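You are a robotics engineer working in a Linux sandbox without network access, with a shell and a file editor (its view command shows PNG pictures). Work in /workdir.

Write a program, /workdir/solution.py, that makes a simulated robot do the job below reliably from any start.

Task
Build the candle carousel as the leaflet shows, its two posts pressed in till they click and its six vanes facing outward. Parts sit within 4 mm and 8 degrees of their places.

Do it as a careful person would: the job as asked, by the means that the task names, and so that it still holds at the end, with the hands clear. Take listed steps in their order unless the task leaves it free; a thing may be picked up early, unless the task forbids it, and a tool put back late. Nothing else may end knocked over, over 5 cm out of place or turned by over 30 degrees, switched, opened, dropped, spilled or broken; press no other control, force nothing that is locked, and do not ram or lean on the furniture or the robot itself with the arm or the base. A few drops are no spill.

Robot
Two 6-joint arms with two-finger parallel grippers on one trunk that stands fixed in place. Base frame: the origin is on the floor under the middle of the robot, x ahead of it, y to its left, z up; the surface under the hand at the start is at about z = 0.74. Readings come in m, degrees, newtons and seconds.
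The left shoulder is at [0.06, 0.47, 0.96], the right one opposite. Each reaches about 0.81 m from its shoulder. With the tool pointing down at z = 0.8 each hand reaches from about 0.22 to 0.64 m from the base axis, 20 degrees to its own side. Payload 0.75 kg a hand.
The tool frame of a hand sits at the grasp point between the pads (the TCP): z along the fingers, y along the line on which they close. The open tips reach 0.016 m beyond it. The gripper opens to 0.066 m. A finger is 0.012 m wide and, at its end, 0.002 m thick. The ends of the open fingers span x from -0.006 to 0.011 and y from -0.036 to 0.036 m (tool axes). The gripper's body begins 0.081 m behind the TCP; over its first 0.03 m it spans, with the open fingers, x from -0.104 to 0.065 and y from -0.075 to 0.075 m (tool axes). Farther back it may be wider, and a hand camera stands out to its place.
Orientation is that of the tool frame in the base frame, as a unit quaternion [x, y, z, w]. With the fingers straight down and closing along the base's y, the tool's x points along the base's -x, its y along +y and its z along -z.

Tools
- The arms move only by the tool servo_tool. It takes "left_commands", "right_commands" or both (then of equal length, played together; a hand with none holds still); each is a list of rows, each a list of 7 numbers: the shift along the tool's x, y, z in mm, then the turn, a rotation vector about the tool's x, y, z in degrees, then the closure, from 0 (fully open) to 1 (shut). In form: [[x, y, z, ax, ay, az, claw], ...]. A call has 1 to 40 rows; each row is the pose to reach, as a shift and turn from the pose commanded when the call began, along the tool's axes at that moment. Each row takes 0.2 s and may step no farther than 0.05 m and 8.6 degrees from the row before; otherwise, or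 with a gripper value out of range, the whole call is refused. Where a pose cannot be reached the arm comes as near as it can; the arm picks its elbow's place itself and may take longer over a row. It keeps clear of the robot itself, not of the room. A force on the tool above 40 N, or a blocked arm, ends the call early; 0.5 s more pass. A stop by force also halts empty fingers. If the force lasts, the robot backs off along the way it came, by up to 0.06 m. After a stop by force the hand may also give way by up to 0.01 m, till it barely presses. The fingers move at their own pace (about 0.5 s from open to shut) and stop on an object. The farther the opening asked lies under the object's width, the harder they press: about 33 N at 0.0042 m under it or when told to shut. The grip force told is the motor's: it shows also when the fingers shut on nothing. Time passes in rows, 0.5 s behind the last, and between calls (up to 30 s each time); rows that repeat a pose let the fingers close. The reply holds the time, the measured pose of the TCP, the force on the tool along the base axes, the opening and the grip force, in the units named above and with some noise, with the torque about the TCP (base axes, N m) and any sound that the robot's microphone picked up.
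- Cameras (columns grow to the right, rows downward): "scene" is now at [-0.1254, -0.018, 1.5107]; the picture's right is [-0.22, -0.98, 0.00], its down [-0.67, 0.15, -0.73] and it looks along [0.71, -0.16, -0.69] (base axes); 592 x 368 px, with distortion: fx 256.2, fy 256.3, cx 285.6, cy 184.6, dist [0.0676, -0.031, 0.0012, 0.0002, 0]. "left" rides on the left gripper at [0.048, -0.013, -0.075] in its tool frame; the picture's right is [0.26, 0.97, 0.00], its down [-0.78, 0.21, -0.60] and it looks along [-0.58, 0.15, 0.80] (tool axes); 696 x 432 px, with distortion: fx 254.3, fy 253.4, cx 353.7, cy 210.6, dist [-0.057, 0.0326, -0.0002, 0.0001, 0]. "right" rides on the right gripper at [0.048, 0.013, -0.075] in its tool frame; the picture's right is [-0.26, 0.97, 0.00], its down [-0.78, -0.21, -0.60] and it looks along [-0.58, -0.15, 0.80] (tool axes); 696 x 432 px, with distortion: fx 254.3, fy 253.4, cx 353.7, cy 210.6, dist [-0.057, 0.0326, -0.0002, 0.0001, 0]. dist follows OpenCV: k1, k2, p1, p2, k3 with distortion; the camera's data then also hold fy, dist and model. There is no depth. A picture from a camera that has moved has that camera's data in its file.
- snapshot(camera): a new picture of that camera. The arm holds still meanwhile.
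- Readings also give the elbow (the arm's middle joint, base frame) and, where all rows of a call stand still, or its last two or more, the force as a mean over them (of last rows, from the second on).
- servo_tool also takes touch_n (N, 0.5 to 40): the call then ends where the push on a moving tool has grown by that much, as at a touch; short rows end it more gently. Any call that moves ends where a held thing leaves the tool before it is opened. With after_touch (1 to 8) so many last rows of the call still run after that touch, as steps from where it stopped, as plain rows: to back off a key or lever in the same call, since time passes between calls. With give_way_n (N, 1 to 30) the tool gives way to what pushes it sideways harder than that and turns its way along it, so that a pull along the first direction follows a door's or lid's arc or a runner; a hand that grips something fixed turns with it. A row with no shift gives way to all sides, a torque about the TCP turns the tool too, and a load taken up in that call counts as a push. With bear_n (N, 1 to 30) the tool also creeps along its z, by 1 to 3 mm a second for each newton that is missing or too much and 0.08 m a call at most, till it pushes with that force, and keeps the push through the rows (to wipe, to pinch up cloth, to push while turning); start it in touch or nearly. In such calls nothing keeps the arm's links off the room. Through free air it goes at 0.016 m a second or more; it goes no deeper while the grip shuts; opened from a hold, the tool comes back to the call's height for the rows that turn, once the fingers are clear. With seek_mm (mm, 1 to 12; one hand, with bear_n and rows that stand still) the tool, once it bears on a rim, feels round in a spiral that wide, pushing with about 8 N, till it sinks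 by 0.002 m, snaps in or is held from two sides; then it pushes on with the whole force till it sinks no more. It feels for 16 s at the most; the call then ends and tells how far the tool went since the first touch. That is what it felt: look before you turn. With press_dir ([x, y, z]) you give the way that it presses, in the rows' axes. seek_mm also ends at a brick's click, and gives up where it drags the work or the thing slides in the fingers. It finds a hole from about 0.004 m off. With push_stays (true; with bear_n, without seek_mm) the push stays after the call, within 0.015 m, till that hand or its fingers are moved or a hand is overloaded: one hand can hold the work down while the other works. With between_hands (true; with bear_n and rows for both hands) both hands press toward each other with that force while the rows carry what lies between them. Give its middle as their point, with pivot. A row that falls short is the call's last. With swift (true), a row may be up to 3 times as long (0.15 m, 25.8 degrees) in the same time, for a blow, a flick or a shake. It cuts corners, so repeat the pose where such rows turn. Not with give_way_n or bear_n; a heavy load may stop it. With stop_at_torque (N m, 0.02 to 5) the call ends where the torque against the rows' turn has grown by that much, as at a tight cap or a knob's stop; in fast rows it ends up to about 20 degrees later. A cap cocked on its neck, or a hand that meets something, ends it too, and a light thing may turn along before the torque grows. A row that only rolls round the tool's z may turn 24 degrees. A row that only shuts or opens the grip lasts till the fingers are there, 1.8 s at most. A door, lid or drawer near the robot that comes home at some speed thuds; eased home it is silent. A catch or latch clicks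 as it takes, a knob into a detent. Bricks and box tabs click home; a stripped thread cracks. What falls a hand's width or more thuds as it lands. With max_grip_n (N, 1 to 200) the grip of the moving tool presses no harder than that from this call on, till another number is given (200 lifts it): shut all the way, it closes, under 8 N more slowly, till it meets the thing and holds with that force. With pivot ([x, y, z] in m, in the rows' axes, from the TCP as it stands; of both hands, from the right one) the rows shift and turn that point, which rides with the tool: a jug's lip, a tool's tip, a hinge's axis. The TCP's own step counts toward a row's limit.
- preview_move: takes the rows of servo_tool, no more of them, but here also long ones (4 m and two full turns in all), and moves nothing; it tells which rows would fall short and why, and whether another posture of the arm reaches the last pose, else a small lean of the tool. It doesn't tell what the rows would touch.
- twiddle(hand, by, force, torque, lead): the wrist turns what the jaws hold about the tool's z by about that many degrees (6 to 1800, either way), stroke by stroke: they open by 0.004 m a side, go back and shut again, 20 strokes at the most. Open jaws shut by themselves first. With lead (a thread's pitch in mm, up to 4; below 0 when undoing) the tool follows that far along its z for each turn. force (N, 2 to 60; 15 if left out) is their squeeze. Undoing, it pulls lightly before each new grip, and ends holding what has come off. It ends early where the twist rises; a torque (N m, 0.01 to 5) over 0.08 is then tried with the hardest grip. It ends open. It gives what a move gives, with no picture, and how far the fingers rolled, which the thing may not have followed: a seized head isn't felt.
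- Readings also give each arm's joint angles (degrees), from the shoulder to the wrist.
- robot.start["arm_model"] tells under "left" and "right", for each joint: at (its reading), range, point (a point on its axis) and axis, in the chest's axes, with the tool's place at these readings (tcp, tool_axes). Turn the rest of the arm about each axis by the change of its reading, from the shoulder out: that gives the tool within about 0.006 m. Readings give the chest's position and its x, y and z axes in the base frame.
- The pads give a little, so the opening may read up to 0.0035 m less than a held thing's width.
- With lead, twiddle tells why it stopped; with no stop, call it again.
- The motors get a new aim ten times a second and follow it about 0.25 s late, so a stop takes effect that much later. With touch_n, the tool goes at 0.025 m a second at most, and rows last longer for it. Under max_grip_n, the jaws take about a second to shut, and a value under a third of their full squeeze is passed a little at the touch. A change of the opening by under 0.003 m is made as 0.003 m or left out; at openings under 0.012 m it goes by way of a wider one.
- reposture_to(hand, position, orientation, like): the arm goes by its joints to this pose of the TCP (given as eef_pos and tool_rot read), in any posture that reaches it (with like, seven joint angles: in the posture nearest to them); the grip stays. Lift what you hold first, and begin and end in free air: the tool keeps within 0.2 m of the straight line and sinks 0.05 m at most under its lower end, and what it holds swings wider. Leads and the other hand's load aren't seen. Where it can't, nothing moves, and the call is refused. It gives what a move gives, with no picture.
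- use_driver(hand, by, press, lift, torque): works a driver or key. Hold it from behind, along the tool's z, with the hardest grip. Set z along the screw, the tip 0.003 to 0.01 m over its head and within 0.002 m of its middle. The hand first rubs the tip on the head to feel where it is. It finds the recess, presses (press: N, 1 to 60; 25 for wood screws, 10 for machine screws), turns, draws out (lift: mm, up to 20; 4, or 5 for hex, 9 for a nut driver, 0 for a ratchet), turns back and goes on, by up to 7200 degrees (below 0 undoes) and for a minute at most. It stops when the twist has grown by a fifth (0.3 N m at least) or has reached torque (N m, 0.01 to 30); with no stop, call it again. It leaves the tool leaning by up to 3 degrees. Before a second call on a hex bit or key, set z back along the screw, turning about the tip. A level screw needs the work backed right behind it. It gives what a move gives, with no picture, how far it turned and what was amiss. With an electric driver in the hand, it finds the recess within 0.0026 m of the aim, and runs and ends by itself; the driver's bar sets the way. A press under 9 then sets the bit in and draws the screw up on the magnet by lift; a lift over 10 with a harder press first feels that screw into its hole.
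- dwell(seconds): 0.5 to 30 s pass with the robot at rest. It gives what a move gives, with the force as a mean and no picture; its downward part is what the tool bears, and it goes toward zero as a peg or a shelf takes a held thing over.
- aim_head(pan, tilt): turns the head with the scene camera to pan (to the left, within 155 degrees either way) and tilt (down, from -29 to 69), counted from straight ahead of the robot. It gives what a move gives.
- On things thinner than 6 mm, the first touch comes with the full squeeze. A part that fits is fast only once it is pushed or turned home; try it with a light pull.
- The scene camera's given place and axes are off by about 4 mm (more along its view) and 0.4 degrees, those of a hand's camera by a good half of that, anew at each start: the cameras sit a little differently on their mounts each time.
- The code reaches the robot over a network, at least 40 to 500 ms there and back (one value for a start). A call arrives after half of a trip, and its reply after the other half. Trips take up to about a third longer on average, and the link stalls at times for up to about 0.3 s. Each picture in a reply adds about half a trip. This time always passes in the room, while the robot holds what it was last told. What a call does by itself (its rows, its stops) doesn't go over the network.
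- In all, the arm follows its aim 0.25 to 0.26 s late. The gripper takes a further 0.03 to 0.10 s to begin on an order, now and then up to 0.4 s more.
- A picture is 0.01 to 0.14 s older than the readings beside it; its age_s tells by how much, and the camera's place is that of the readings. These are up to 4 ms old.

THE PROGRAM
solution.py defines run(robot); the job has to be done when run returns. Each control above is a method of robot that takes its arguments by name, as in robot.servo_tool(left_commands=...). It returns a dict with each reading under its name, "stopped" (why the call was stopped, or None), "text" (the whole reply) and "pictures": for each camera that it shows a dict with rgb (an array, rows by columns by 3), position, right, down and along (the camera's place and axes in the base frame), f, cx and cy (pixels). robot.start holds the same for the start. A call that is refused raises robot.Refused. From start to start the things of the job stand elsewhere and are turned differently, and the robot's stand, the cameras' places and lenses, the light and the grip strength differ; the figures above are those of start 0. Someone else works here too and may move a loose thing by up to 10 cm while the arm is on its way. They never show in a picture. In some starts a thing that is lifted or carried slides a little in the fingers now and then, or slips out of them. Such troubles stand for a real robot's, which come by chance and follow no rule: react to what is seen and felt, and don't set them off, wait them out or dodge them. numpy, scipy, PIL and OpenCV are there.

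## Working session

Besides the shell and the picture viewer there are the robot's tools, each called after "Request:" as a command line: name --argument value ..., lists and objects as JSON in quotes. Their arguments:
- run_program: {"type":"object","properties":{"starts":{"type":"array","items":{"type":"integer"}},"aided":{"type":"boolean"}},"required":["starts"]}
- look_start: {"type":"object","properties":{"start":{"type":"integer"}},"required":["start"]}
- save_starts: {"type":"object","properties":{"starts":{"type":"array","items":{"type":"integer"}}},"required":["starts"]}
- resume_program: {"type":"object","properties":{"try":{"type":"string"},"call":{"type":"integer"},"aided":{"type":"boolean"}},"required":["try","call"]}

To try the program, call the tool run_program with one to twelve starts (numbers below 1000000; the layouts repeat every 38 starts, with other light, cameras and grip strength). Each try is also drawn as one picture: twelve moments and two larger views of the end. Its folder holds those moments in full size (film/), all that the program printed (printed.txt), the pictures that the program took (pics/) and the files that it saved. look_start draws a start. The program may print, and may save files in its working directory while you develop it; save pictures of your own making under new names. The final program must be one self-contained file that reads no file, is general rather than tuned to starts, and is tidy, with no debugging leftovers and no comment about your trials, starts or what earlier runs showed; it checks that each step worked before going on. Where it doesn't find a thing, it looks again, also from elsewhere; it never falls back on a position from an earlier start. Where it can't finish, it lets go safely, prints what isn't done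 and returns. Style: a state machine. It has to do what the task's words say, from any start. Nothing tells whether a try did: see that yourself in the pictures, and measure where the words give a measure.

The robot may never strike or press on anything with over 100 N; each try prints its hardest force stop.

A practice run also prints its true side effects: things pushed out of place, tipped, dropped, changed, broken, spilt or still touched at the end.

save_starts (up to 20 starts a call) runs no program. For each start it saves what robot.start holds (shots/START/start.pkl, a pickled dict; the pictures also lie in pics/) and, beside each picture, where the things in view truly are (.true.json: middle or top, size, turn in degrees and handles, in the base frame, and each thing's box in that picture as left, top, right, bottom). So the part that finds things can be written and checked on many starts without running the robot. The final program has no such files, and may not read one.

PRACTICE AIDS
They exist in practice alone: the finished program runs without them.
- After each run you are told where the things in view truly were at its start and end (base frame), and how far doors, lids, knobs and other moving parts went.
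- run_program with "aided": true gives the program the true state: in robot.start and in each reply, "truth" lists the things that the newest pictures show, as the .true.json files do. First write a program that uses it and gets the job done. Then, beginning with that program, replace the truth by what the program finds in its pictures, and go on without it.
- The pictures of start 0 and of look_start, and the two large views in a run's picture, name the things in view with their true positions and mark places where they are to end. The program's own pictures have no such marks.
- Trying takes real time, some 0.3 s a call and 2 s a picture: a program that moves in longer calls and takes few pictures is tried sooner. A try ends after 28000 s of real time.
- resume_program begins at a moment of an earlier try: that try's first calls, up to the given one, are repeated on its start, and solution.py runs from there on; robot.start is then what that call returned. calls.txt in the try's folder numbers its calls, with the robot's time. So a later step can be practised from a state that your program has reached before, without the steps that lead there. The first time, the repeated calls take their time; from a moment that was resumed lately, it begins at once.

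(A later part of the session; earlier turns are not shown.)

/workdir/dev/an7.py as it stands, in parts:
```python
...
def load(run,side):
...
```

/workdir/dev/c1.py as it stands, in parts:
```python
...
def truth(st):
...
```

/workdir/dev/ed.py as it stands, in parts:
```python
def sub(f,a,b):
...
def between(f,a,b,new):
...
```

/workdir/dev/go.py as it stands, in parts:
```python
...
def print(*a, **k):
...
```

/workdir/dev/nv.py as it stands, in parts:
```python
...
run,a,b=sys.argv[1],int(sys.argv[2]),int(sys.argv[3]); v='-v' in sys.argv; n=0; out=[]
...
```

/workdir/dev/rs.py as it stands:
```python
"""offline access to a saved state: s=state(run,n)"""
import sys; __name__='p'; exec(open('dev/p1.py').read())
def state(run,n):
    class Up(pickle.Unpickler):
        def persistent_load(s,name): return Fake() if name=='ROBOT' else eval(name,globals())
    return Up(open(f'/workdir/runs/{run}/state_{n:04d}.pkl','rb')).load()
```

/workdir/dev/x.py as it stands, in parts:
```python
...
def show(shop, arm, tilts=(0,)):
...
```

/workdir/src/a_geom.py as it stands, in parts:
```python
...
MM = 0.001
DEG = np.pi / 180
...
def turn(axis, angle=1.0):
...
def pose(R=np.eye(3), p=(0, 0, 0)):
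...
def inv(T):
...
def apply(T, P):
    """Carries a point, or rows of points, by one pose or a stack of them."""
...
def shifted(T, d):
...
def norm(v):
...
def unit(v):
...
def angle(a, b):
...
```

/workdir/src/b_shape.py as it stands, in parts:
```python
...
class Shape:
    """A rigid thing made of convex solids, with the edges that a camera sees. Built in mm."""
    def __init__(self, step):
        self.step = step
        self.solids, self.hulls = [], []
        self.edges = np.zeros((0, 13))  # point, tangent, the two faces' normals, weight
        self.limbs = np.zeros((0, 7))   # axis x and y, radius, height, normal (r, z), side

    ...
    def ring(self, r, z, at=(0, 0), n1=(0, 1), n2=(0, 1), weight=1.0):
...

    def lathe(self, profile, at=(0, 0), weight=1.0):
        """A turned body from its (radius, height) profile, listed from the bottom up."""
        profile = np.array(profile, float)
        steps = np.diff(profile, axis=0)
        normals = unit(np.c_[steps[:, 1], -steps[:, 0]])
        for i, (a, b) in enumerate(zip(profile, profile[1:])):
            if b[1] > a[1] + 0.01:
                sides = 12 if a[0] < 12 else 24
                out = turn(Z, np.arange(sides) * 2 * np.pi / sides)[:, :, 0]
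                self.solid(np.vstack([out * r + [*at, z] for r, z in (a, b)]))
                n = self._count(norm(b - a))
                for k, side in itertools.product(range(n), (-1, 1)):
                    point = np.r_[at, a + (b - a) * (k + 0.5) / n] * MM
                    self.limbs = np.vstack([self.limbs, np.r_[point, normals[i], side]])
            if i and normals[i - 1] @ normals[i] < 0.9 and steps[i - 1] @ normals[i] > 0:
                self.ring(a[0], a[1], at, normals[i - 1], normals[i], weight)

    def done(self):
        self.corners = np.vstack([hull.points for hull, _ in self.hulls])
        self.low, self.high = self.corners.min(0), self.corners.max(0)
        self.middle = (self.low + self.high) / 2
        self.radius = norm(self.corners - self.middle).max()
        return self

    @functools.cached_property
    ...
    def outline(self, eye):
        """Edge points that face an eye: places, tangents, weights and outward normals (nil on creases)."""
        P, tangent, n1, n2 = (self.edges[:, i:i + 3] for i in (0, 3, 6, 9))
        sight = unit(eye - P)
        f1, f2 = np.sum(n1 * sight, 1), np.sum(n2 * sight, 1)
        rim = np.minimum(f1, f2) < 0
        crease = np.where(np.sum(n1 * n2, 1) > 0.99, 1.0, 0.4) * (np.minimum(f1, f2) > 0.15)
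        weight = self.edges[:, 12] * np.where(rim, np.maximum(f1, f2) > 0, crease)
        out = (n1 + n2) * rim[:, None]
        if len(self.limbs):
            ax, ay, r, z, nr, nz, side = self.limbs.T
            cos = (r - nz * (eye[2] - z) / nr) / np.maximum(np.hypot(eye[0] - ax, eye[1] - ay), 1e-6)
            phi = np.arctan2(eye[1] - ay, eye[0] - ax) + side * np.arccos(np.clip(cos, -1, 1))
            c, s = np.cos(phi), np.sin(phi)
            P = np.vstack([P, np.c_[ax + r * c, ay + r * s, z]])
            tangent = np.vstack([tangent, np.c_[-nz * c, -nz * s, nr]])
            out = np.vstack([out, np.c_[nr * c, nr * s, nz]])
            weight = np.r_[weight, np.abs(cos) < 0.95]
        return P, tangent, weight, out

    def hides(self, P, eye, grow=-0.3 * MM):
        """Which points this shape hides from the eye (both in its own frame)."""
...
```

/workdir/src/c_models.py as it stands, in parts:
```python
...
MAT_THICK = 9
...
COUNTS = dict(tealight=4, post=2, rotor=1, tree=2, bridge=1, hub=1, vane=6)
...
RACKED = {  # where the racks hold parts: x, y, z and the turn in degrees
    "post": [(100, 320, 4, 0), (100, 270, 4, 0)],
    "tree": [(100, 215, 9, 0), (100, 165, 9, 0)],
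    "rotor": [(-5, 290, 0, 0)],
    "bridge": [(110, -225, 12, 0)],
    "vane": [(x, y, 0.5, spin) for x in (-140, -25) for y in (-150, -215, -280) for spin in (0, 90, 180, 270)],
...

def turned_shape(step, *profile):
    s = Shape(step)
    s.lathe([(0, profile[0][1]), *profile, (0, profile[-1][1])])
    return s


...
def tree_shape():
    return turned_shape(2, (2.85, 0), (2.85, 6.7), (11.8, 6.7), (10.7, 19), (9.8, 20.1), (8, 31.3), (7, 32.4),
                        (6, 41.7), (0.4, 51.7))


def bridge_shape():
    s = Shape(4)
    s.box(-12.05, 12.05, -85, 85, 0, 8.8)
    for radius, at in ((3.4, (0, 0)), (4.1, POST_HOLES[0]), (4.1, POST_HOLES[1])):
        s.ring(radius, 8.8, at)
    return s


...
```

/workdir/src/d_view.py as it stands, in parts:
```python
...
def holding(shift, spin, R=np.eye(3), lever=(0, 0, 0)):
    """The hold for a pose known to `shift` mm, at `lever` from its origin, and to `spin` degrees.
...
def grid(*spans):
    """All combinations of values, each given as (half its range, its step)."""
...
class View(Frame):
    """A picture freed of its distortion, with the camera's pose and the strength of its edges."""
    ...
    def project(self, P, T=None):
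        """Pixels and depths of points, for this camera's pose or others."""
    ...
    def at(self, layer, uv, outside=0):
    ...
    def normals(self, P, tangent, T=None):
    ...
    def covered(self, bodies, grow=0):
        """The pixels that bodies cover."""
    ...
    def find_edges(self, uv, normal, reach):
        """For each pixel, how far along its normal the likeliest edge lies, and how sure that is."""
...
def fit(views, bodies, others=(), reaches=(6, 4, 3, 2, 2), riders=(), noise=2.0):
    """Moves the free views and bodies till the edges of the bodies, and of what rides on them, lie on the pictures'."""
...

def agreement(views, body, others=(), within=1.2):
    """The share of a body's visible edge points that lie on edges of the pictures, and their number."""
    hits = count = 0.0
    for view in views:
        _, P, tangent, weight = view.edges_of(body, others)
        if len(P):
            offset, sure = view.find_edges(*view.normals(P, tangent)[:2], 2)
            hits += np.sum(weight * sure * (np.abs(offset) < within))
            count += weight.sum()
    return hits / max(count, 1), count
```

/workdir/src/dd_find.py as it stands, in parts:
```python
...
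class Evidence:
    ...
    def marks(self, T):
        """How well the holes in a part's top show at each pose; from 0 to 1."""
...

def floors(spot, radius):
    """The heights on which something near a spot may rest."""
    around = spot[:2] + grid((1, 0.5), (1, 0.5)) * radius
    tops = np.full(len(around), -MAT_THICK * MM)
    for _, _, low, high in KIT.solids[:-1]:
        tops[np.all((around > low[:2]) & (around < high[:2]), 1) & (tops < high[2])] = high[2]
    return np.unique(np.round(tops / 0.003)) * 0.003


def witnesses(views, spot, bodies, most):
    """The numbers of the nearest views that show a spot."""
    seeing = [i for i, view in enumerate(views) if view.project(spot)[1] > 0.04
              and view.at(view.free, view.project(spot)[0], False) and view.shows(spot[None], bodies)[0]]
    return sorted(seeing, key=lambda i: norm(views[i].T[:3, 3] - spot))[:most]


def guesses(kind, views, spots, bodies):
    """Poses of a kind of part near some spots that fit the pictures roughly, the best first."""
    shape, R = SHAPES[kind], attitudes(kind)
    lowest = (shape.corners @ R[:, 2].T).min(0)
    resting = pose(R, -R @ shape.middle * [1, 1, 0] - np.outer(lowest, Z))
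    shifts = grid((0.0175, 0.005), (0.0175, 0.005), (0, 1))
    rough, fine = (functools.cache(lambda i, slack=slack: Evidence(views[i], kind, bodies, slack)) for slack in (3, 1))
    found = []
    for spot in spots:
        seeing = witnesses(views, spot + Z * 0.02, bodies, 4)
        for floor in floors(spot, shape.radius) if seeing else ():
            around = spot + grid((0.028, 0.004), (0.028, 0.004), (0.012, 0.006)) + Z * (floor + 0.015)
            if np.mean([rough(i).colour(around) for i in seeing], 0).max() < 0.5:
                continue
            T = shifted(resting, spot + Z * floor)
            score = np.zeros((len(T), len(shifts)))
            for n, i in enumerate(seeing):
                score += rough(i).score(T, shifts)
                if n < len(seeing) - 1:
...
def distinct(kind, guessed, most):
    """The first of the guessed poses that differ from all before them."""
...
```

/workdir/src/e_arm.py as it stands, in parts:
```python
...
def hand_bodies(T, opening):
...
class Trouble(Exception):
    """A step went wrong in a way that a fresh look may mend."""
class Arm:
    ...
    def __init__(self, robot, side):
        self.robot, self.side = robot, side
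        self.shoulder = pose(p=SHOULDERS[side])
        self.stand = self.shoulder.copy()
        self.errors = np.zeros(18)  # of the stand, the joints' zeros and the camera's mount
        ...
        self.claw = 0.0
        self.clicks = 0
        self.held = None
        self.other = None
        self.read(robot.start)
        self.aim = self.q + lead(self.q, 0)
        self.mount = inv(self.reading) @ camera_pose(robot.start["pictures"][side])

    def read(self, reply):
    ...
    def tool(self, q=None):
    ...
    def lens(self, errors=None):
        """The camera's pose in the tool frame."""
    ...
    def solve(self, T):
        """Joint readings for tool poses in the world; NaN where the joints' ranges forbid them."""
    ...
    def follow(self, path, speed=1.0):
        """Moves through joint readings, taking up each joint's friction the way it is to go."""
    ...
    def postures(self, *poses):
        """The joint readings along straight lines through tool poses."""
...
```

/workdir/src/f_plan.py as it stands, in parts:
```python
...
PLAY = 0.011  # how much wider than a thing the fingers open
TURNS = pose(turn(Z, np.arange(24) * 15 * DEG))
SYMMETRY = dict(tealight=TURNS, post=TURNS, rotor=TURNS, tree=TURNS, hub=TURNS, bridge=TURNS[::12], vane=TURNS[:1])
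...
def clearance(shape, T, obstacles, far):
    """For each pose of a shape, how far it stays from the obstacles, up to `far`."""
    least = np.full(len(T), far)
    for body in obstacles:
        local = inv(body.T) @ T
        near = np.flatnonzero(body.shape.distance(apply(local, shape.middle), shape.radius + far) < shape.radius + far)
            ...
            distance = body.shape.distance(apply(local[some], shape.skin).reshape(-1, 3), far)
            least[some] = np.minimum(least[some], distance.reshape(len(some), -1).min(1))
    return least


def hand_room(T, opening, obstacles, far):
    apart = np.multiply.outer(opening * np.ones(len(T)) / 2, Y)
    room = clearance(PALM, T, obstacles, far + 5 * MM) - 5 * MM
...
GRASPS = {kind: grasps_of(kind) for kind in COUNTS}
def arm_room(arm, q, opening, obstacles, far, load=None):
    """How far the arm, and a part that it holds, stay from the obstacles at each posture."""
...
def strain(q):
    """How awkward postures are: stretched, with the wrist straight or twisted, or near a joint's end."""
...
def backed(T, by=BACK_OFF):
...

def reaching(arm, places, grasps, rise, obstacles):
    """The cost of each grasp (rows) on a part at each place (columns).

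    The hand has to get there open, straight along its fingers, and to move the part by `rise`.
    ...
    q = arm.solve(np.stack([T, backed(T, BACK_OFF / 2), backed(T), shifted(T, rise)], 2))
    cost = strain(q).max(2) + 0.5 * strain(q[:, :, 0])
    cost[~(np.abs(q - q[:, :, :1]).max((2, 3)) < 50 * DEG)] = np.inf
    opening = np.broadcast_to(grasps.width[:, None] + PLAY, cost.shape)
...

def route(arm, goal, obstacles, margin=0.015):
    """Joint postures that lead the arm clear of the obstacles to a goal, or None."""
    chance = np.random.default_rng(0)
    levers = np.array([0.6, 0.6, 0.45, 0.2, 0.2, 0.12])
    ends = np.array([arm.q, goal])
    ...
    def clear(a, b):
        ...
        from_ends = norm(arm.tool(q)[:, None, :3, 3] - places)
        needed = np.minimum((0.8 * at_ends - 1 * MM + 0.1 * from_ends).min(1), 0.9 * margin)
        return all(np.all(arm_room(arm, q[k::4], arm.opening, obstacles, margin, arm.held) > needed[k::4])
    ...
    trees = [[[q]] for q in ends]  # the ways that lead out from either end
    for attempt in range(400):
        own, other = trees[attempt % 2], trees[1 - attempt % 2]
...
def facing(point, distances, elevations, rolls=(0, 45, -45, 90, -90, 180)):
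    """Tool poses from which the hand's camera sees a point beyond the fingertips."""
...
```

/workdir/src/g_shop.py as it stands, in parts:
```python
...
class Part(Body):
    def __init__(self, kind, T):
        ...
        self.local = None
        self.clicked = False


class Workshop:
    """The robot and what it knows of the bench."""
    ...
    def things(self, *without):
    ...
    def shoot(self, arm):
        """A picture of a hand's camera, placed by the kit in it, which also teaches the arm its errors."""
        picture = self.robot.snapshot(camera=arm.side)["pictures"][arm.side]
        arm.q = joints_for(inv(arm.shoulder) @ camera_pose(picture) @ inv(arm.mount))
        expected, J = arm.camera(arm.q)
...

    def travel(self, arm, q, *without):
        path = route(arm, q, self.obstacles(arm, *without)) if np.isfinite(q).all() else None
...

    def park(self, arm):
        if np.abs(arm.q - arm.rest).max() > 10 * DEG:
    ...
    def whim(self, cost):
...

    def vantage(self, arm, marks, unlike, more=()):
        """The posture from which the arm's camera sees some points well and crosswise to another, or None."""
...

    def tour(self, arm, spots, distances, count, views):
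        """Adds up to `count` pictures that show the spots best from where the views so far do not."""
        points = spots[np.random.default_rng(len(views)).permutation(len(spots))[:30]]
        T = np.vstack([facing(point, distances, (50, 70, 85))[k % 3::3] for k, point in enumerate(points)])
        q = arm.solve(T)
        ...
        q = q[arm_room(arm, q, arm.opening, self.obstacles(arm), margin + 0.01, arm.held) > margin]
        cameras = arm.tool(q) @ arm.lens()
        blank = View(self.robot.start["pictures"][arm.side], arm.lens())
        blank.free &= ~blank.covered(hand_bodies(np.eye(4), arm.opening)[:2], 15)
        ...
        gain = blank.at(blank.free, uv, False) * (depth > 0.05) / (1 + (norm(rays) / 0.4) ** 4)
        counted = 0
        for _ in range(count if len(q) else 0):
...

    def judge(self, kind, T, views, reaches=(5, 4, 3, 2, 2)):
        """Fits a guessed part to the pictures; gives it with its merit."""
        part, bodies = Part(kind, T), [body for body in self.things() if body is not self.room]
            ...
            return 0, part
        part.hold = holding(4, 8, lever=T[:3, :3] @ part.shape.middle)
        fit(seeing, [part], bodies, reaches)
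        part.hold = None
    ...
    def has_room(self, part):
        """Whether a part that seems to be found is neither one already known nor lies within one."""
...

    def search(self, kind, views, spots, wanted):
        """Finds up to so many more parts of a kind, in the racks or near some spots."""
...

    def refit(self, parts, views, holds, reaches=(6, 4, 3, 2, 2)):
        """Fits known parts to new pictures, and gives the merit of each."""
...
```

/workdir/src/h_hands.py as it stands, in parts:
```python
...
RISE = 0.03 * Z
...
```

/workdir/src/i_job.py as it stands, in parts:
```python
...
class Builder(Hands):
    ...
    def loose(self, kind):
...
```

```bash
cd /workdir; python dev/nv.py 027_start31 400 800 | cut -c1-900 | head -40; awk '/n=332/{f=1} f' runs/027_start31/notes.txt | grep -m70 'peck\|coax' | sed 's/  */ /g' | cut -c1-140 | sed -n '1~6p'
```

```text
#433 mend: holds 0.69 37mm [-1.1 1.5 5.5] [-0.44 0.45 -0.78] holds 0.74 37mm [-1.1 1.5 5.6] [-0.43 0.44 -0.78] | rests[-153.4 102.6 0.2] m 0.8 52  base[4.2 -8.4 -0.1 0 0 -4.5]
#446 fetch: |fetch tealight right [2.8 1.2] [-153.4 102.6 0.2] [-0.1 0.1 9] [-0.1 0.1 -1] [0 0.2 -1] closed 37mm holds 0.71 37mm [-0.24 -0.12 8.4] [-0.15 0.09 -0.98] | above right [3.3 -7.9 -4.6] p[-2.8 -1.7 2]^ p[-1.4 -2.1 0.3]^ p[-0.5 -0.7 -4.2] | rests[57.4 -53.1 12.2] m 0.8 37  base[2.8 -8.2 -0.1 0 0 -4.5] | seated tealight [-0.3 0.2 0.3 -2 2.8 -134.9]
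#475 fetch: |fetch post left [0.1 inf 0.1 inf] [99.8 319.8 4.4] [2 -0.5 99.4] [0.3 -0.1 -0.9] [0.3 -0.1 -0.9] closed 14mm holds 0.76 14mm [3.2 -0.81 101] [0.33 -0.08 -0.94] | above right [2.7 -8.3 -4.4] p[2.9 -3 3.9]^ p[2.1 -1.5 4.5]^ p[0.7 -1.1 0.1] p[0.1 0.3 -3] push[0.5 -0.1 1.8][-0.4 -0.5 0] | rests[8.6 63.4 7.4] m 0.8 231  base[2.7 -8.3 0.2 0 0 -4.4] | seated post [0.4 -0.1 1.9 -0.2 -0.2 -30]
#516 click:
press left 0 [0.1 0 -1] b6[1.9 -1.7 -0.4]-0.7] b13[1.6 -1.6 -0.7]9.9] b20[0.7 -2.4 -0.8]18.4] | [530] servo_tool: heard: snap b26[0.6 -1.9 -2]17.5] | rests[7.8 61.9 8.7] m 0.6 116  base[1.9 -8.8 0 0 0 -4.1]
#534 fetch: |fetch post left [1.1 inf] [100 269.9 4.4] [1 3.7 100.4] [0.2 0.6 -0.8] [0.2 0.6 -0.8] closed 14mm holds 0.68 14mm [0.89 3.5 99.3] [0.16 0.63 -0.76] | above right [1.8 -8.3 -4.3] p[-1.9 0.1 2.6]^ p[0.7 -0.2 4.1]^ p[0.3 -0.1 -0.9] coax[0.3 -0.1 -7.1] push[0.8 -0.5 1.9][-1.4 -1.2 0.4] | rests[-3.2 -80 7.4] m 0.7 233  base[1.6 -7.9 0.3 0 0 -4.5] | seated post [0.8 -0.3 1.8 0.1 0 -119.5]
#576 click:
press right 0 [0 0 -1] b6[0.7 0 0.3]-0.9] b13[-0.3 -0.9 -0.4]5.8] | [589] servo_tool: heard: snap b20[0.1 -0.6 -1.5]19] | rests[-3.2 -80.5 7.2] m 0.8 83  base[1.3 -9 0.1 0 0 -4.6]
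#593 fetch: |fetch rotor left [0.7 inf] [-44.5 305.9 -0.1] [2 0.5 79.4] [0.3 0.1 -0.9] [0.3 0.1 -0.9] closed 13mm holds 0.64 13mm [2.4 0.75 78] [0.32 0.09 -0.94] | above right [1.5 -8.2 -4.8] p[2 -1.4 3.8]^ p[-0.1 0.5 3.4]^ p[0.6 0.7 -1.4] coax[0.7 -0.1 -5.6] push[0.6 -0.1 3.2][0.5 -0.2 -0.7] push[0.4 0.2 1][2 -0.1 -0.9] | rests[2.2 -8.8 4.5] m 0.6 312  base[1.4 -9 0.2 0 0 -4.6] | seated rotor [0.2 -0.8 1.2 -0.5 0.1 179.1]
#639 fetch: |fetch tree left [1.1 inf 1.1 inf] [100 165.4 10] [0.8 -0.4 32.1] [0.1 -0.1 -1] [0.1 -0.1 -1] closed 12mm holds 0.68 12mm [1.6 -1 33.7] [0.13 -0.08 -0.99] | above right [1.7 -8.7 -4.7][0.1 -0.1 -81] p[-9.2 -1 -0.2]^ p[2.5 2.8 1.1]^ p[1.2 -2.1 0.8] p[-4.5 1.8 1.3] p[-5.2 -4.6 0.9] p[-4.9 -3.5 0.9]
!! build_in: a tree slipped from the fingers
#688 mend:
!! mend: the left arm finds no way
#691 mend:
!! mend: the left arm finds no way
#693 mend:
!! mend: the left arm finds no way
#695 mend:
#703 fetch: |fetch tree left [1.7 inf] [100.2 215.4 10.1] [-0.8 -3.1 21.2] [-0.2 -0.6 -0.8] [-0.2 -0.6 -0.8] closed 17mm holds 0.62 17mm [-1.1 -4.4 20.8] [-0.20 -0.59 -0.78] | above right [6.4 -6.3 -4.6][0.9 8.9 -91.7] p[1.5 0.1 6.4]^ p[-0.6 1.3 2.4]^ p[9 -1.8 -4.3] push[3.6 -0.9 3.5][-2 3.9 14.6] push[2.6 -1 -0.6][-2.4 4.4 14.8] | rests[4.4 -30 28.7] m 0.3 150  base[7.2 -7.3 0 0 0 -4.8]
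!! build_in: a tree did not stay where it was put
#744 mend:
#749 seek:
#759 fetch: |fetch tree right [4.3 4.3] [-152.1 83 11.3] [4.3 0 34.5] [0.9 0 -0.5] [-0.2 0.5 -0.9] closed 11mm | [769] servo_tool: stopped in row 3 (right hand): the held thing left the tool; the commanded pose is now the measured one
!! fetch: the right arm was stopped: stopped in row 3 (right hand): the held thing left the tool; the commanded pose is now the measured one
#769 mend: |peak MB 323
 peck 0 3.500 [2.15 1.31 4.11] [ 0.4 0.1 -0.5 0. 0.4 0. ] 0.810 [ 0.4 -1.4 -1.4]
 peck 4 -3.500 [ 0.58 0. -0.08] [ 0. -0. -0.1 0. -0.2 0. ] 0.820 [ 1.7 -3.5 -1.9]
 peck 10 -3.500 [ 0.13 -0.27 -0.13] [-0. 0. 0. -0. -0. -0.] 0.820 [ 1.7 -4.9 -2.6]
 coax [ 0.04 -0.97 -0.95] [ 0. 0. -0.2 -0. -0.2 -0. ] 0.840 [ 2.2 -7.1 -3.2]
 coax [ 0.18 -0.39 -1.37] [ 0. 0. -0.2 -0. -0.2 -0. ] 0.830 [ 5.2 -10.6 -4.2]
 peck 2 -3.500 [-0.53 -0.72 -4.23] [ 0.1 -0.1 0. -0.1 -0.1 0. ] 0.850 [ 2.9 -7.6 -4.3]
 peck 1 3.500 [ 0.7 -0.23 4.1 ] [ 0.6 0.4 -0.9 -0.2 0.9 0.2] 0.730 [ 1.8 -8.3 -4.3]
 coax [ 0.73 -0.08 -5.58] [-0.2 -0. -0.1 0.1 -0.1 0.2] 0.710 [ 1.4 -8.5 -4.7]
 peck 5 -3.500 [-4.88 -3.49 0.94] [ 0.3 0. 0.3 -0.2 -0.9 -0. ] 0.390 [ 4.5 -7.7 -4.4] [ -0.23 7.39 -111.5 ]
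```

```bash
cd /workdir; python dev/nv.py 027_start9 100 800 | cut -c1-300 | tail -12; ls runs/027_start9/state* | tail -3; cat > /tmp/t.py <<'E'
exec(open('dev/rs.py').read())
s=state('027_start9',172); p=s.loose('tealight')[0]; print(p.T.round(3)); a=s.arms[0]; g=GRASPS['tealight']
T=(p.T@TURNS)[None]@g.T[:,None]
q=a.solve(T); ok=np.isfinite(q).all(-1); print(ok.sum(), 'reachable'); 
for i,k in zip(*np.nonzero(ok)):
    qs=a.solve(np.array([T[i,k],backed(T[i,k]),shifted(T[i,k],RISE)]))
    print(i,k,T[i,k][:3,2].round(2),strain(qs).round(1),[round(arm_room(a,qs[:1],g.width[i]+PLAY,[b],.01)[0]*1000,1) for b in s.things(p)[:3]])
E
OMP_NUM_THREADS=1 python /tmp/t.py | head -30; cat dev/c1.py | head -20
```

```text
#163 fetch: |fetch tealight left [inf inf] [200.7 260.2 -0.5] [0.8 0 9.4] [0.8 0 -0.6] [-0.1 -0.8 -0.6]
!! fetch: no hand reaches a tealight
#163 mend:
#167 fetch: |fetch tealight left [inf inf] [200.7 260.2 -0.5] [0.8 0 9.4] [0.8 0 -0.6] [-0.1 -0.8 -0.6]
!! fetch: no hand reaches a tealight
#167 mend:
#170 fetch: |fetch tealight left [inf inf] [200.7 260.2 -0.5] [0.8 0 9.4] [0.8 0 -0.6] [-0.1 -0.8 -0.6]
!! fetch: no hand reaches a tealight
#170 mend:
#172 fetch: |fetch tealight left [inf inf] [200.7 260.2 -0.5] [0.8 0 9.4] [0.8 0 -0.6] [-0.1 -0.8 -0.6]
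!! fetch: no hand reaches a tealight
#172 mend: |peak MB 322
runs/027_start9/state_0167.pkl
runs/027_start9/state_0170.pkl
runs/027_start9/state_0172.pkl
[[-0.1   0.99  0.    0.2 ]
 [-0.99 -0.1   0.01  0.26]
 [ 0.01 -0.    1.   -0.  ]
 [ 0.    0.    0.    1.  ]]
28 reachable
0 3 [ 0.48 -0.6  -0.64] [0.7 0.9 0.6] [np.float64(-4.8), np.float64(10.0), np.float64(10.0)]
0 4 [ 0.62 -0.45 -0.64] [3.1 3.8 2.5] [np.float64(-4.6), np.float64(10.0), np.float64(10.0)]
0 6 [ 0.76 -0.08 -0.65] [0.9 1.1 0.7] [np.float64(-4.5), np.float64(5.3), np.float64(10.0)]
1 3 [ 0.48 -0.6  -0.64] [0.7 0.9 0.6] [np.float64(-6.1), np.float64(10.0), np.float64(10.0)]
1 4 [ 0.62 -0.45 -0.64] [3.1 3.8 2.5] [np.float64(-5.9), np.float64(10.0), np.float64(10.0)]
1 6 [ 0.76 -0.08 -0.65] [0.9 1.1 0.7] [np.float64(-5.7), np.float64(4.8), np.float64(10.0)]
2 3 [ 0.4  -0.51 -0.76] [1.1 0.2 0.9] [np.float64(4.9), np.float64(10.0), np.float64(10.0)]
2 4 [ 0.52 -0.38 -0.76] [0.3 0.5 0.1] [np.float64(4.9), np.float64(10.0), np.float64(10.0)]
2 5 [ 0.6  -0.24 -0.77] [0.3 0.5 0.1] [np.float64(4.9), np.float64(9.4), np.float64(10.0)]
2 6 [ 0.64 -0.07 -0.77] [0.7 0.2 0.6] [np.float64(4.2), np.float64(3.2), np.float64(10.0)]
3 3 [ 0.4  -0.51 -0.76] [1.2 0.2 1.1] [np.float64(3.4), np.float64(10.0), np.float64(10.0)]
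3 4 [ 0.52 -0.38 -0.76] [0.3 0.4 0.2] [np.float64(3.4), np.float64(10.0), np.float64(10.0)]
3 5 [ 0.6  -0.24 -0.77] [0.3 0.5 0.1] [np.float64(3.4), np.float64(8.4), np.float64(10.0)]
3 6 [ 0.64 -0.07 -0.77] [0.8 0.2 0.7] [np.float64(2.8), np.float64(2.3), np.float64(10.0)]
18 15 [ 0.4  -0.51 -0.76] [1.2 0.5 1.1] [np.float64(4.9), np.float64(10.0), np.float64(10.0)]
18 16 [ 0.52 -0.38 -0.76] [1.2 1.2 1.2] [np.float64(4.9), np.float64(10.0), np.float64(10.0)]
18 17 [ 0.6  -0.24 -0.77] [3.1 3.  3.1] [np.float64(4.9), np.float64(10.0), np.float64(10.0)]
18 18 [ 0.64 -0.07 -0.77] [1.  0.6 0.9] [np.float64(4.9), np.float64(5.2), np.float64(10.0)]
19 15 [ 0.4  -0.51 -0.76] [1.3 0.5 1.2] [np.float64(3.4), np.float64(10.0), np.float64(10.0)]
19 16 [ 0.52 -0.38 -0.76] [1.2 1.2 1.2] [np.float64(3.4), np.float64(10.0), np.float64(10.0)]
19 17 [ 0.6  -0.24 -0.77] [3.1 3.  3.1] [np.float64(3.4), np.float64(10.0), np.float64(10.0)]
19 18 [ 0.64 -0.07 -0.77] [1.1 0.6 1. ] [np.float64(3.4), np.float64(5.0), np.float64(10.0)]
20 15 [ 0.48 -0.6  -0.64] [0.8 0.9 0.7] [np.float64(-0.3), np.float64(-1.2), np.float64(10.0)]
20 16 [ 0.62 -0.45 -0.64] [3.5 4.  3. ] [np.float64(-9.5), np.float64(-0.9), np.float64(10.0)]
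20 18 [ 0.76 -0.08 -0.65] [1.1 1.3 1. ] [np.float64(-9.0), np.float64(0.0), np.float64(10.0)]
__name__='z'; exec(open('dev/z1.py').read())
NAME={'red tealight':'tealight','carousel rotor':'rotor','little tree':'tree','bridge bar':'bridge','vane hub':'hub','carousel vane':'vane','carousel post':'post'}
def truth(st):
    seen={}
    for c in ['scene','left','right']:
        for x in json.load(open(f'shots/{st}/pics/000_{c}.true.json'))['things']: seen[(x['name'],tuple(x['centre']))]=x
    T=list(seen.values()); by=[t for t in T if t['name']=='bridge bar'][0]['centre']; o=np.array([by[0]-.11,by[1]+.225,.749])
    return [dict(kind=NAME[t['name']],c=np.array(t['centre'])-o,tilt=t['tilt'],yaw=t['yaw'],z=np.array(t['foot_top_z'])-.749) for t in T]
STARTS=(0,1,3,9,10,13,14,16,30,32)
def dummy():
    shop=Workshop.__new__(Workshop); shop.arms=[]; shop.kit,shop.room,shop.base=Body(KIT,np.eye(4)),Body(ROOM,np.eye(4)),Body(DECK,pose(p=(-.48,0,-.749))); shop.parts=[]; return shop
```

```bash
cd /workdir; cat > /tmp/t.py <<'E'
exec(open('dev/c1.py').read())
import numpy as np
for st in range(38):
    T=truth(st); print(st,[ (t['kind'][:3],*np.rint(t['c'][:2]*1000).astype(int).tolist()) for t in T if (t['c'][0]>.125 or abs(t['c'][1])>.33 or t['c'][0]<-.19) and t['kind'] in('tealight','vane','hub','rotor')], sum(t['kind']=='tealight' for t in T))
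E
OMP_NUM_THREADS=1 python /tmp/t.py | sed "s/[(),']//g"; cat > /tmp/t.py <<'E'
exec(open('dev/rs.py').read())
s=state('027_start9',172); p=s.loose('tealight')[0]; a=s.arms[0]; g=GRASPS['tealight']
T=(p.T@TURNS)[None]@g.T[:,None]
for i,k in ((2,3),(2,4),(2,5),(2,6),(18,15),(18,18)):
    qs=a.solve(np.array([T[i,k],backed(T[i,k]),shifted(T[i,k],RISE)]))
    print(i,k,[(getattr(b,'kind','?'),np.rint(b.T[:2,3]*1000),(arm_room(a,qs,g.width[i]+PLAY,[b],.01)*1000).round(1)) for b in s.things(p) if arm_room(a,qs,g.width[i]+PLAY,[b],.01).min()<.004])
E
OMP_NUM_THREADS=1 python /tmp/t.py
```

```text
0 [tea -142 341 rot 12 342] 4
1 [tea 18 370 hub 204 284 van 11 -397 van -182 -344] 4
2 [tea 104 366 van -147 -357 van 49 -374] 4
3 [rot -8 392 van 209 -281 van -148 -349] 4
4 [tea -37 368 van 5 -343] 4
5 [tea -119 343 rot 2 337 van 4 -343] 4
6 [van -103 -395] 4
7 [tea -174 342 tea 54 364 rot 193 342 van 186 -291 van 34 -380] 4
8 [tea 182 297 rot -45 396 van -195 -200 van -96 -398 van -21 -377] 4
9 [tea -171 369 tea 201 260 van 11 -360 van -80 -364] 4
10 [tea -119 354 rot 189 310 van 193 -278] 4
11 [tea -101 356 rot 192 298 van -110 -349] 4
12 [rot -11 349 van 69 -350 van -171 -354 van 171 -287] 4
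13 [tea -159 362 rot -31 342 van -195 -354 van 0 -370] 4
14 [tea 178 254 rot 12 376 van 37 -353] 4
15 [tea -98 360 tea -167 363 tea 50 331 rot 182 346 van -53 -334] 4
16 [tea -165 367 tea 204 268 rot 11 338 van 179 -262 van -146 -368 van -24 -373] 4
17 [tea -170 365 tea 198 257 rot 24 402 van -27 -378] 4
18 [rot 30 341 van -137 -371 van -13 -383] 4
19 [tea -137 362 rot -12 400 van -74 -352 van -138 -370 van 177 -306] 4
20 [tea -95 346 rot 7 334 hub 185 270 van 21 -361] 4
21 [tea 8 361 tea -165 347 rot 184 330 van -144 -388 van -69 -340 van 9 -345] 4
22 [tea -97 369 rot 21 335 van -170 -361 van -78 -349] 4
23 [rot 4 334 van -135 -360 van 10 -346] 4
24 [tea -86 343 rot 8 396 van 34 -363 van -71 -371] 4
25 [tea -142 357 rot 4 333 van -56 -358] 4
26 [tea 163 289 rot -22 344 van -71 -387 van 14 -332] 4
27 [rot -26 400 hub 183 320] 4
28 [tea -145 355 rot -40 349 van -103 -332 van 208 -271 van -40 -368] 4
29 [tea 158 298 van 31 -359] 4
30 [tea -137 365 rot -16 341 van 138 -359 van -47 -359] 4
31 [tea 172 362 van 41 -343 van -47 -373] 4
32 [van -131 -398] 4
33 [van 67 -374 van -84 -368] 4
34 [tea -174 335 rot -1 345 hub 196 301 van 32 -349 van -123 -341 van -59 -347] 4
35 [rot 4 392 van -49 -363 van 179 -276] 4
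36 [van -146 -360] 4
37 [hub 200 293 van -125 -362] 4
2 3 [('post', array([101., 270.]), array([-7.6,  0.6, -7. ])), ('post', array([100., 320.]), array([-3.9, -5.4, -2.8]))]
2 4 [('post', array([101., 270.]), array([-12.1,  -9.5,  -8. ])), ('post', array([100., 320.]), array([-10.7,  -8.6, -10.8]))]
2 5 [('post', array([101., 270.]), array([-10.3, -10.2, -10.2])), ('post', array([100., 320.]), array([-6.1, -6. , -5.9]))]
2 6 [('?', array([0., 0.]), array([ 3.2, 10. ,  8.6])), ('post', array([101., 270.]), array([-4. , -1.7, -3.9])), ('post', array([100., 320.]), array([ 2. , -5.5,  2.1]))]
18 15 [('post', array([101., 270.]), array([-7.3, -5.6, -7.2])), ('post', array([100., 320.]), array([-7.9, -9.9, -5.1]))]
18 18 [('post', array([101., 270.]), array([-1.1,  0.7, -1. ])), ('post', array([100., 320.]), array([-10.4, -10. ,  -6. ])), ('tree', array([101., 216.]), array([ 1.9,  8.1, 10. ])), ('rotor', array([ -5., 290.]), array([ 4.7, -5.5, 10. ]))]
```

```bash
cd /workdir; cp -r src src_027; cat dev/ed.py; cat > /tmp/st.py <<'E'
import glob,re,collections,numpy as np
D=collections.defaultdict(list)
for f in glob.glob('/workdir/runs/02[4-7]_*/notes.txt'):
    prev=''
    for l in open(f):
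        m=re.match(r'  sees (\w+) \[.*\] ([\d.]+) (\d+)',l)
        if m: D[m[1],'far' if not prev.startswith('  at') else 'near'].append((float(m[2]),int(m[3])))
        prev=l
for k,v in sorted(D.items()):
    v=np.array(v); print(k,len(v),np.percentile(v[:,0],[0,10,50]).round(2),np.percentile(v[:,1],[0,10,50]))
E
python /tmp/st.py
```

```text
def sub(f,a,b):
    f='/workdir/src/'+f+'.py'; s=open(f).read(); assert s.count(a)==1,(f,a,s.count(a)); open(f,'w').write(s.replace(a,b))
def between(f,a,b,new):
    f='/workdir/src/'+f+'.py'; s=open(f).read(); assert s.count(a)==1,(f,a,s.count(a)); i=s.index(a); j=s.index(b,i) if b else len(s); open(f,'w').write(s[:i]+new+s[j:])
('bridge', 'far') 4 [0.78 0.78 0.82] [86.  89.  97.5]
('bridge', 'near') 5 [0.77 0.78 0.85] [85.  88.6 99. ]
('hub', 'far') 4 [0.61 0.61 0.62] [139.  144.1 159.5]
('hub', 'near') 5 [0.57 0.57 0.61] [121.  125.4 136. ]
('post', 'far') 32 [0.27 0.58 0.72] [ 69.   95.2 117. ]
('post', 'near') 44 [0.28 0.6  0.74] [ 81.   87.3 111. ]
('rotor', 'far') 11 [0.18 0.46 0.63] [106. 123. 147.]
('rotor', 'near') 12 [0.41 0.48 0.64] [ 81.   82.6 130. ]
('tealight', 'far') 30 [0.27 0.65 0.79] [34. 37. 40.]
('tealight', 'near') 31 [0.66 0.69 0.78] [31. 38. 39.]
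('tree', 'far') 17 [0.61 0.66 0.7 ] [44. 62. 74.]
('tree', 'near') 20 [0.57 0.63 0.7 ] [48.  57.4 84.5]
('vane', 'far') 5 [0.76 0.76 0.77] [82.  83.6 90. ]
('vane', 'near') 6 [0.7  0.72 0.79] [70.  70.5 80.5]
```

```bash
cd /workdir; cat > /tmp/e.py <<'E'
exec(open('/workdir/dev/ed.py').read())
# shapes
sub('b_shape','''    def lathe(self, profile, at=(0, 0), weight=1.0):
        """A turned body from its (radius, height) profile, listed from the bottom up."""''','''    def lathe(self, profile, sharp):
        """A turned body from its (radius, height) profile, listed from the bottom up; bends over `sharp` degrees show."""''')
sub('b_shape','out * r + [*at, z] for r, z in (a, b)','out * r + Z * z for r, z in (a, b)')
sub('b_shape','''                    point = np.r_[at, a + (b - a) * (k + 0.5) / n] * MM
                    self.limbs = np.vstack([self.limbs, np.r_[point, normals[i], side]])
            if i and normals[i - 1] @ normals[i] < 0.9 and steps[i - 1] @ normals[i] > 0:
                self.ring(a[0], a[1], at, normals[i - 1], normals[i], weight)''','''                    self.limbs = np.vstack([self.limbs, np.r_[(a + (b - a) * (k + 0.5) / n) * MM, normals[i], side]])
            if i and angle(normals[i - 1], normals[i]) > sharp * DEG and steps[i - 1] @ normals[i] > 0:
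                self.ring(*a, (0, 0), normals[i - 1], normals[i])''')
sub('b_shape','np.zeros((0, 7))   # axis x and y, radius, height, normal (r, z), side','np.zeros((0, 5))   # radius, height, normal (r, z), side')
sub('b_shape','''            ax, ay, r, z, nr, nz, side = self.limbs.T
            cos = (r - nz * (eye[2] - z) / nr) / np.maximum(np.hypot(eye[0] - ax, eye[1] - ay), 1e-6)
            phi = np.arctan2(eye[1] - ay, eye[0] - ax) + side''','''            r, z, nr, nz, side = self.limbs.T
            cos = (r - nz * (eye[2] - z) / nr) / max(norm(eye[:2]), 1e-6)
            phi = np.arctan2(eye[1], eye[0]) + side''')
sub('b_shape','np.c_[ax + r * c, ay + r * s, z]','np.c_[r * c, r * s, z]')
sub('b_shape','''        self.radius = norm(self.corners - self.middle).max()
''','''        self.radius = norm(self.corners - self.middle).max()
        self.spine = self.limbs[::4, :2][self.limbs[::4, 0] < 9 * MM]  # radius and height where it is slender
''')
sub('c_models','''def turned_shape(step, *profile):
    s = Shape(step)
    s.lathe([(0, profile[0][1]), *profile, (0, profile[-1][1])])''','''def turned_shape(step, *profile, sharp=26):
    s = Shape(step)
    s.lathe([(0, profile[0][1]), *profile, (0, profile[-1][1])], sharp)''')
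between('c_models','    return turned_shape(2, (2.85, 0)','\n\ndef bridge_shape','''    return turned_shape(2, (2.85, 0), (2.85, 6.7), (11.8, 6.7), (11, 17.5), (8.9, 19.8), (9.4, 19.8), (8.4, 30.3),
                        (6.5, 32.5), (7, 32.5), (6, 43), (3.2, 46), (0.3, 52.3), sharp=46)
''')
# pictures
sub('d_view','def agreement(views, body, others=(), within=1.2):','def agreement(views, body, others=()):')
sub('d_view','''            offset, sure = view.find_edges(*view.normals(P, tangent)[:2], 2)
            hits += np.sum(weight * sure * (np.abs(offset) < within))''','''            uv, normal, depth, _ = view.normals(P, tangent)
            offset, sure = view.find_edges(uv, normal, 2)
            hits += np.sum(weight * sure * (np.abs(offset) < 1 + 0.2 * MM * view.f[0] / depth))''')
between('dd_find','def floors(','def witnesses','''def floors(spot, radius, bodies):
    """The heights on which something near a spot may rest."""
    around = spot + grid((1, 0.5), (1, 0.5), (0, 1)) * radius
    tops = np.full(len(around), -MAT_THICK * MM)
    for body in bodies:
        P = apply(inv(body.T), around)[:, :2]
        for _, _, low, high in body.shape.solids:
            if (high - low)[:2].min() > 0.02 > (high - low)[2]:
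                below = np.all((P > low[:2]) & (P < high[:2]), 1)
                tops[below] = np.maximum(tops[below], body.T[2, 3] + high[2])
    return np.unique(np.round(tops / 0.003)) * 0.003


''')
sub('dd_find','def guesses(kind, views, spots, bodies):','def guesses(kind, views, spots, bodies, shelves):')
sub('dd_find','floors(spot, shape.radius) if','floors(spot, shape.radius, shelves) if')
# arms
sub('e_arm','''        self.held = None
        self.other = None
''','''        self.held = None
        self.other = None
        self.venture = None         # the tool pose that the hand is working toward
        self.mishaps = []           # those that came to nothing in the step at hand
''')
# planning
sub('f_plan','''            least[some] = np.minimum(least[some], distance.reshape(len(some), -1).min(1))
    return least''','''            least[some] = np.minimum(least[some], distance.reshape(len(some), -1).min(1))
            if shape.step > 5 and len(body.shape.spine):
                radius, height = body.shape.spine.T
                distance = shape.distance(apply(inv(local[some]), np.outer(height, Z)).reshape(-1, 3), far + 0.015)
                least[some] = np.minimum(least[some], (distance.reshape(len(some), -1) - radius - SWAY * height).min(1))
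    return least''')
sub('f_plan','''    """For each pose of a shape, how far it stays from the obstacles, up to `far`."""''','''    """For each pose of a shape, how far it stays from the obstacles, up to `far`.

    A slender thing could pass between the skin points of the robot's coarse shapes, so its spine is tried as well.
    """''')
sub('f_plan','''TURNS = pose''','''SWAY = 0.025  # how far a slender thing may lean in its hole
TURNS = pose''')
sub('f_plan','''def reaching(arm, places, grasps, rise, obstacles):
    """The cost of each grasp (rows) on a part at each place (columns).
''','''def reaching(arm, places, grasps, rise, obstacles, care=1):
    """The cost of each grasp (rows) on a part at each place (columns); `care` weighs awkward postures.
''')
sub('f_plan','''    cost = strain(q).max(2) + 0.5 * strain(q[:, :, 0])
''','''    cost = care * (strain(q).max(2) + 0.5 * strain(q[:, :, 0]))
    for mishap in arm.mishaps:
        cost += 2.5 * np.exp(-np.sum(((T - mishap) / [0.5, 0.5, 0.5, 0.02]) ** 2, (2, 3)))
''')
sub('f_plan','''def route(arm, goal, obstacles, margin=0.015):
    """Joint postures that lead the arm clear of the obstacles to a goal, or None."""
    chance = np.random.default_rng(0)
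''','''def route(arm, goal, obstacles, margin, chance):
    """Joint postures that lead the arm clear of the obstacles to a goal, or None."""
''')
sub('f_plan','''(0.8 * at_ends - 1 * MM + 0.1 * from_ends)''','''(np.minimum(at_ends, 0.8 * at_ends) - 1 * MM + 450 * margin ** 2 * from_ends)''')
sub('f_plan','''    for attempt in range(400):''','''    for attempt in range(300):''')
E
python /tmp/e.py; grep -n "weight" src/b_shape.py src/c_models.py | head -30
```

```text
src/b_shape.py:12:        self.edges = np.zeros((0, 13))  # point, tangent, the two faces' normals, weight
src/b_shape.py:23:    def _edge(self, P, tangent, n1, n2, weight=1.0):
src/b_shape.py:25:        self.edges = np.vstack([self.edges, np.c_[(*rows, np.full(len(P), weight))]])
src/b_shape.py:30:    def line(self, a, b, n1=Z, n2=-Z, weight=1.0, least=1):
src/b_shape.py:33:        self._edge(a + np.outer((np.arange(n) + 0.5) / n, b - a), b - a, n1, n2, weight)
src/b_shape.py:35:    def ring(self, r, z, at=(0, 0), n1=(0, 1), n2=(0, 1), weight=1.0):
src/b_shape.py:38:        self._edge(out * r + [*at, z], np.cross(Z, out), out * n1[0] + Z * n1[1], out * n2[0] + Z * n2[1], weight)
src/b_shape.py:40:    def square(self, side, z, at, spin=0.0, weight=1.0):
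src/b_shape.py:43:            self.line(a, b, Z, Z, weight, least=2)
src/b_shape.py:45:    def prism(self, outline, z0, z1, R=np.eye(3), p=(0, 0, 0), hidden=(), weight=1.0):
src/b_shape.py:54:                    self.line(face[i], face[i] + ahead[i], side, normal, weight)
src/b_shape.py:56:                self.line(lo[i], hi[i], side, sides[i - 1], weight)
src/b_shape.py:112:        """Edge points that face an eye: places, tangents, weights and outward normals (nil on creases)."""
src/b_shape.py:118:        weight = self.edges[:, 12] * np.where(rim, np.maximum(f1, f2) > 0, crease)
src/b_shape.py:128:            weight = np.r_[weight, np.abs(cos) < 0.95]
src/b_shape.py:129:        return P, tangent, weight, out
```

```bash
cd /workdir; cat > /tmp/e.py <<'E'
exec(open('/workdir/dev/ed.py').read())
import re
f='/workdir/src/b_shape.py'; s=open(f).read()
s=s.replace("np.zeros((0, 13))  # point, tangent, the two faces' normals, weight","np.zeros((0, 12))  # point, tangent, the two faces' normals")
s=s.replace(', weight=1.0','').replace(', weight, least',', least').replace(', weight)\n',')\n').replace('np.c_[(*rows, np.full(len(P), weight))]','np.hstack(rows)').replace('self.edges[:, 12] * ','')
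open(f,'w').write(s)
sub('f_plan','450 * margin ** 2 * from_ends','margin * from_ends / 0.15')
sub('g_shop','''        self.clicked = False

''','''        self.clicked = False
        self.failures = 0   # of threading it in with the present grasp, or of pressing it home

''')
sub('g_shop','''        picture = self.robot.snapshot(camera=arm.side)["pictures"][arm.side]
''','''        reply = self.robot.snapshot(camera=arm.side)
        picture = reply["pictures"][arm.side]
        arm.clicks += "snap" in reply["text"].replace("snapshot", "")
''')
between('g_shop','    def travel(','    def park(','''    def travel(self, arm, q):
        obstacles, margins = self.obstacles(arm), (0.015, 0.006) if np.isfinite(q).all() else ()
        path = next(filter(None, (route(arm, q, obstacles, margin, self.chance) for margin in margins)), None)
        if path is None:
            raise Trouble(f"the {arm.side} arm finds no way")
        arm.follow(path, 0.7 if arm.held else 1.0)
        if norm(arm.tool()[:3, 3] - arm.tool(q)[:3, 3]) > 0.025:
            raise Trouble(f"the {arm.side} arm fell short")

''')
between('g_shop','    def vantage(','    def tour(','''    def in_sight(self, arm, q, points):
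        """For each posture, which points would lie in the picture of the hand's camera, and not behind its fingers."""
        blank = View(self.robot.start["pictures"][arm.side], arm.lens())
        blank.free &= ~blank.covered(hand_bodies(np.eye(4), arm.opening)[:2], 15)
        uv, depth = blank.project(points, arm.tool(q) @ arm.lens())
        return blank.at(blank.free, uv, False) & (depth > 0.05)

    def vantage(self, arm, marks, unlike, more=()):
        """The posture from which the arm's camera sees some points well and crosswise to another, or None."""
        point = marks.mean(0)
        T = facing(point, (0.05, 0.08, 0.12, 0.18, 0.25), (5, 20, 35, 50))
        q = arm.solve(T)
        q, eye = (values[np.isfinite(q).all(1)] for values in (q, apply(T, arm.lens()[:3, 3])))
        cost = 0.4 * strain(q) + 8 * norm(eye - point) + 0.1 * norm(q - arm.q)
        cost = self.whim(cost + 2 * (unit(eye - point) @ unit(unlike - point)) ** 2)
        few, obstacles = np.argsort(cost)[:1000], self.obstacles(arm) + list(more)
        few = few[arm_room(arm, q[few], arm.opening, obstacles, 0.03, arm.held) > 0.025][:150]
        best, least = None, np.inf
        for i, hidden in zip(few, ~self.in_sight(arm, q[few], marks) if len(few) else ()):
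            if cost[i] + 6 * hidden.mean() < least:
                for body in obstacles:
                    if body is not arm.other.held:
                        hidden |= body.shape.hides(apply(inv(body.T), marks), apply(inv(body.T), eye[i]), body.halo)
                if cost[i] + 6 * hidden.mean() < least:
                    best, least = q[i], cost[i] + 6 * hidden.mean()
        return best

''')
between('g_shop','        points = spots[np.random','        T = np.vstack([facing','''        points = self.chance.permutation(spots)[:30]
''')
between('g_shop','        cameras = arm.tool(q) @ arm.lens()\n        blank','        counted = 0','''        rays = apply(arm.tool(q), arm.lens()[:3, 3])[:, None] - spots
        gain = self.in_sight(arm, q, spots) / (1 + (norm(rays) / 0.4) ** 4)
''')
sub('g_shop','''    def judge(self, kind, T, views, reaches=(5, 4, 3, 2, 2)):
        """Fits a guessed part to the pictures; gives it with its merit."""''','''    def judge(self, kind, T, views, doubt):
        """Fits a part, guessed within `doubt` mm, to the pictures; gives it with its merit."""''')
sub('g_shop','''        part.hold = holding(4, 8, lever=T[:3, :3] @ part.shape.middle)
        fit(seeing, [part], bodies, reaches)''','''        part.hold = holding(doubt, 8, lever=T[:3, :3] @ part.shape.middle)
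        fit(seeing, [part], bodies, (5, 4, 3, 2, 2))''')
between('g_shop','    def search(','    def refit(','''    def search(self, kind, views, spots, likely=()):
        """Finds the missing parts of a kind: at some likely poses or in the racks, and else near some spots."""
        def wanted():
            return COUNTS[kind] - sum(part.kind == kind for part in self.parts)

        def admit(poses, doubt):
            for merit, part in sorted((self.judge(kind, T, views, doubt) for T in poses), key=lambda pair: -pair[0]):
                if merit > 0.5 and wanted() and self.has_room(part):
                    self.parts.append(part)

        if wanted():
            racked = [pose(turn(Z, spin * DEG), np.array(at) * MM) for *at, spin in RACKED.get(kind, ())]
            admit([*likely, *racked], (3, 3, 0.5))
        if wanted():
            shelves = [self.kit, self.base, *(part for part in self.parts if part.seat)]
            guessed = guesses(kind, views, spots, [self.kit, self.base, *self.parts], shelves)
            admit(distinct(kind, guessed, 8 + 6 * wanted()), 4)
        return not wanted()

''')
E
python /tmp/e.py; grep -h -o "heard: [a-z ,]*" runs/027*/notes.txt | sort | uniq -c; python - <<'E'
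import pickle
L=pickle.load(open('/workdir/runs/027_start2/log.pkl','rb'))['calls']
print([o['text'] for n,name,kw,o in L if name=='snapshot'][:2]); print({name for n,name,kw,o in L if 'heard' in o['text']}); print([(k,v) for n,name,kw,o in L if 'heard' in o['text'] for k,v in o.items() if 'hear' in k or 'sound' in k][:3])
E
```

```text
      8 heard: snap
['taken', 'taken']
set()
[]
```

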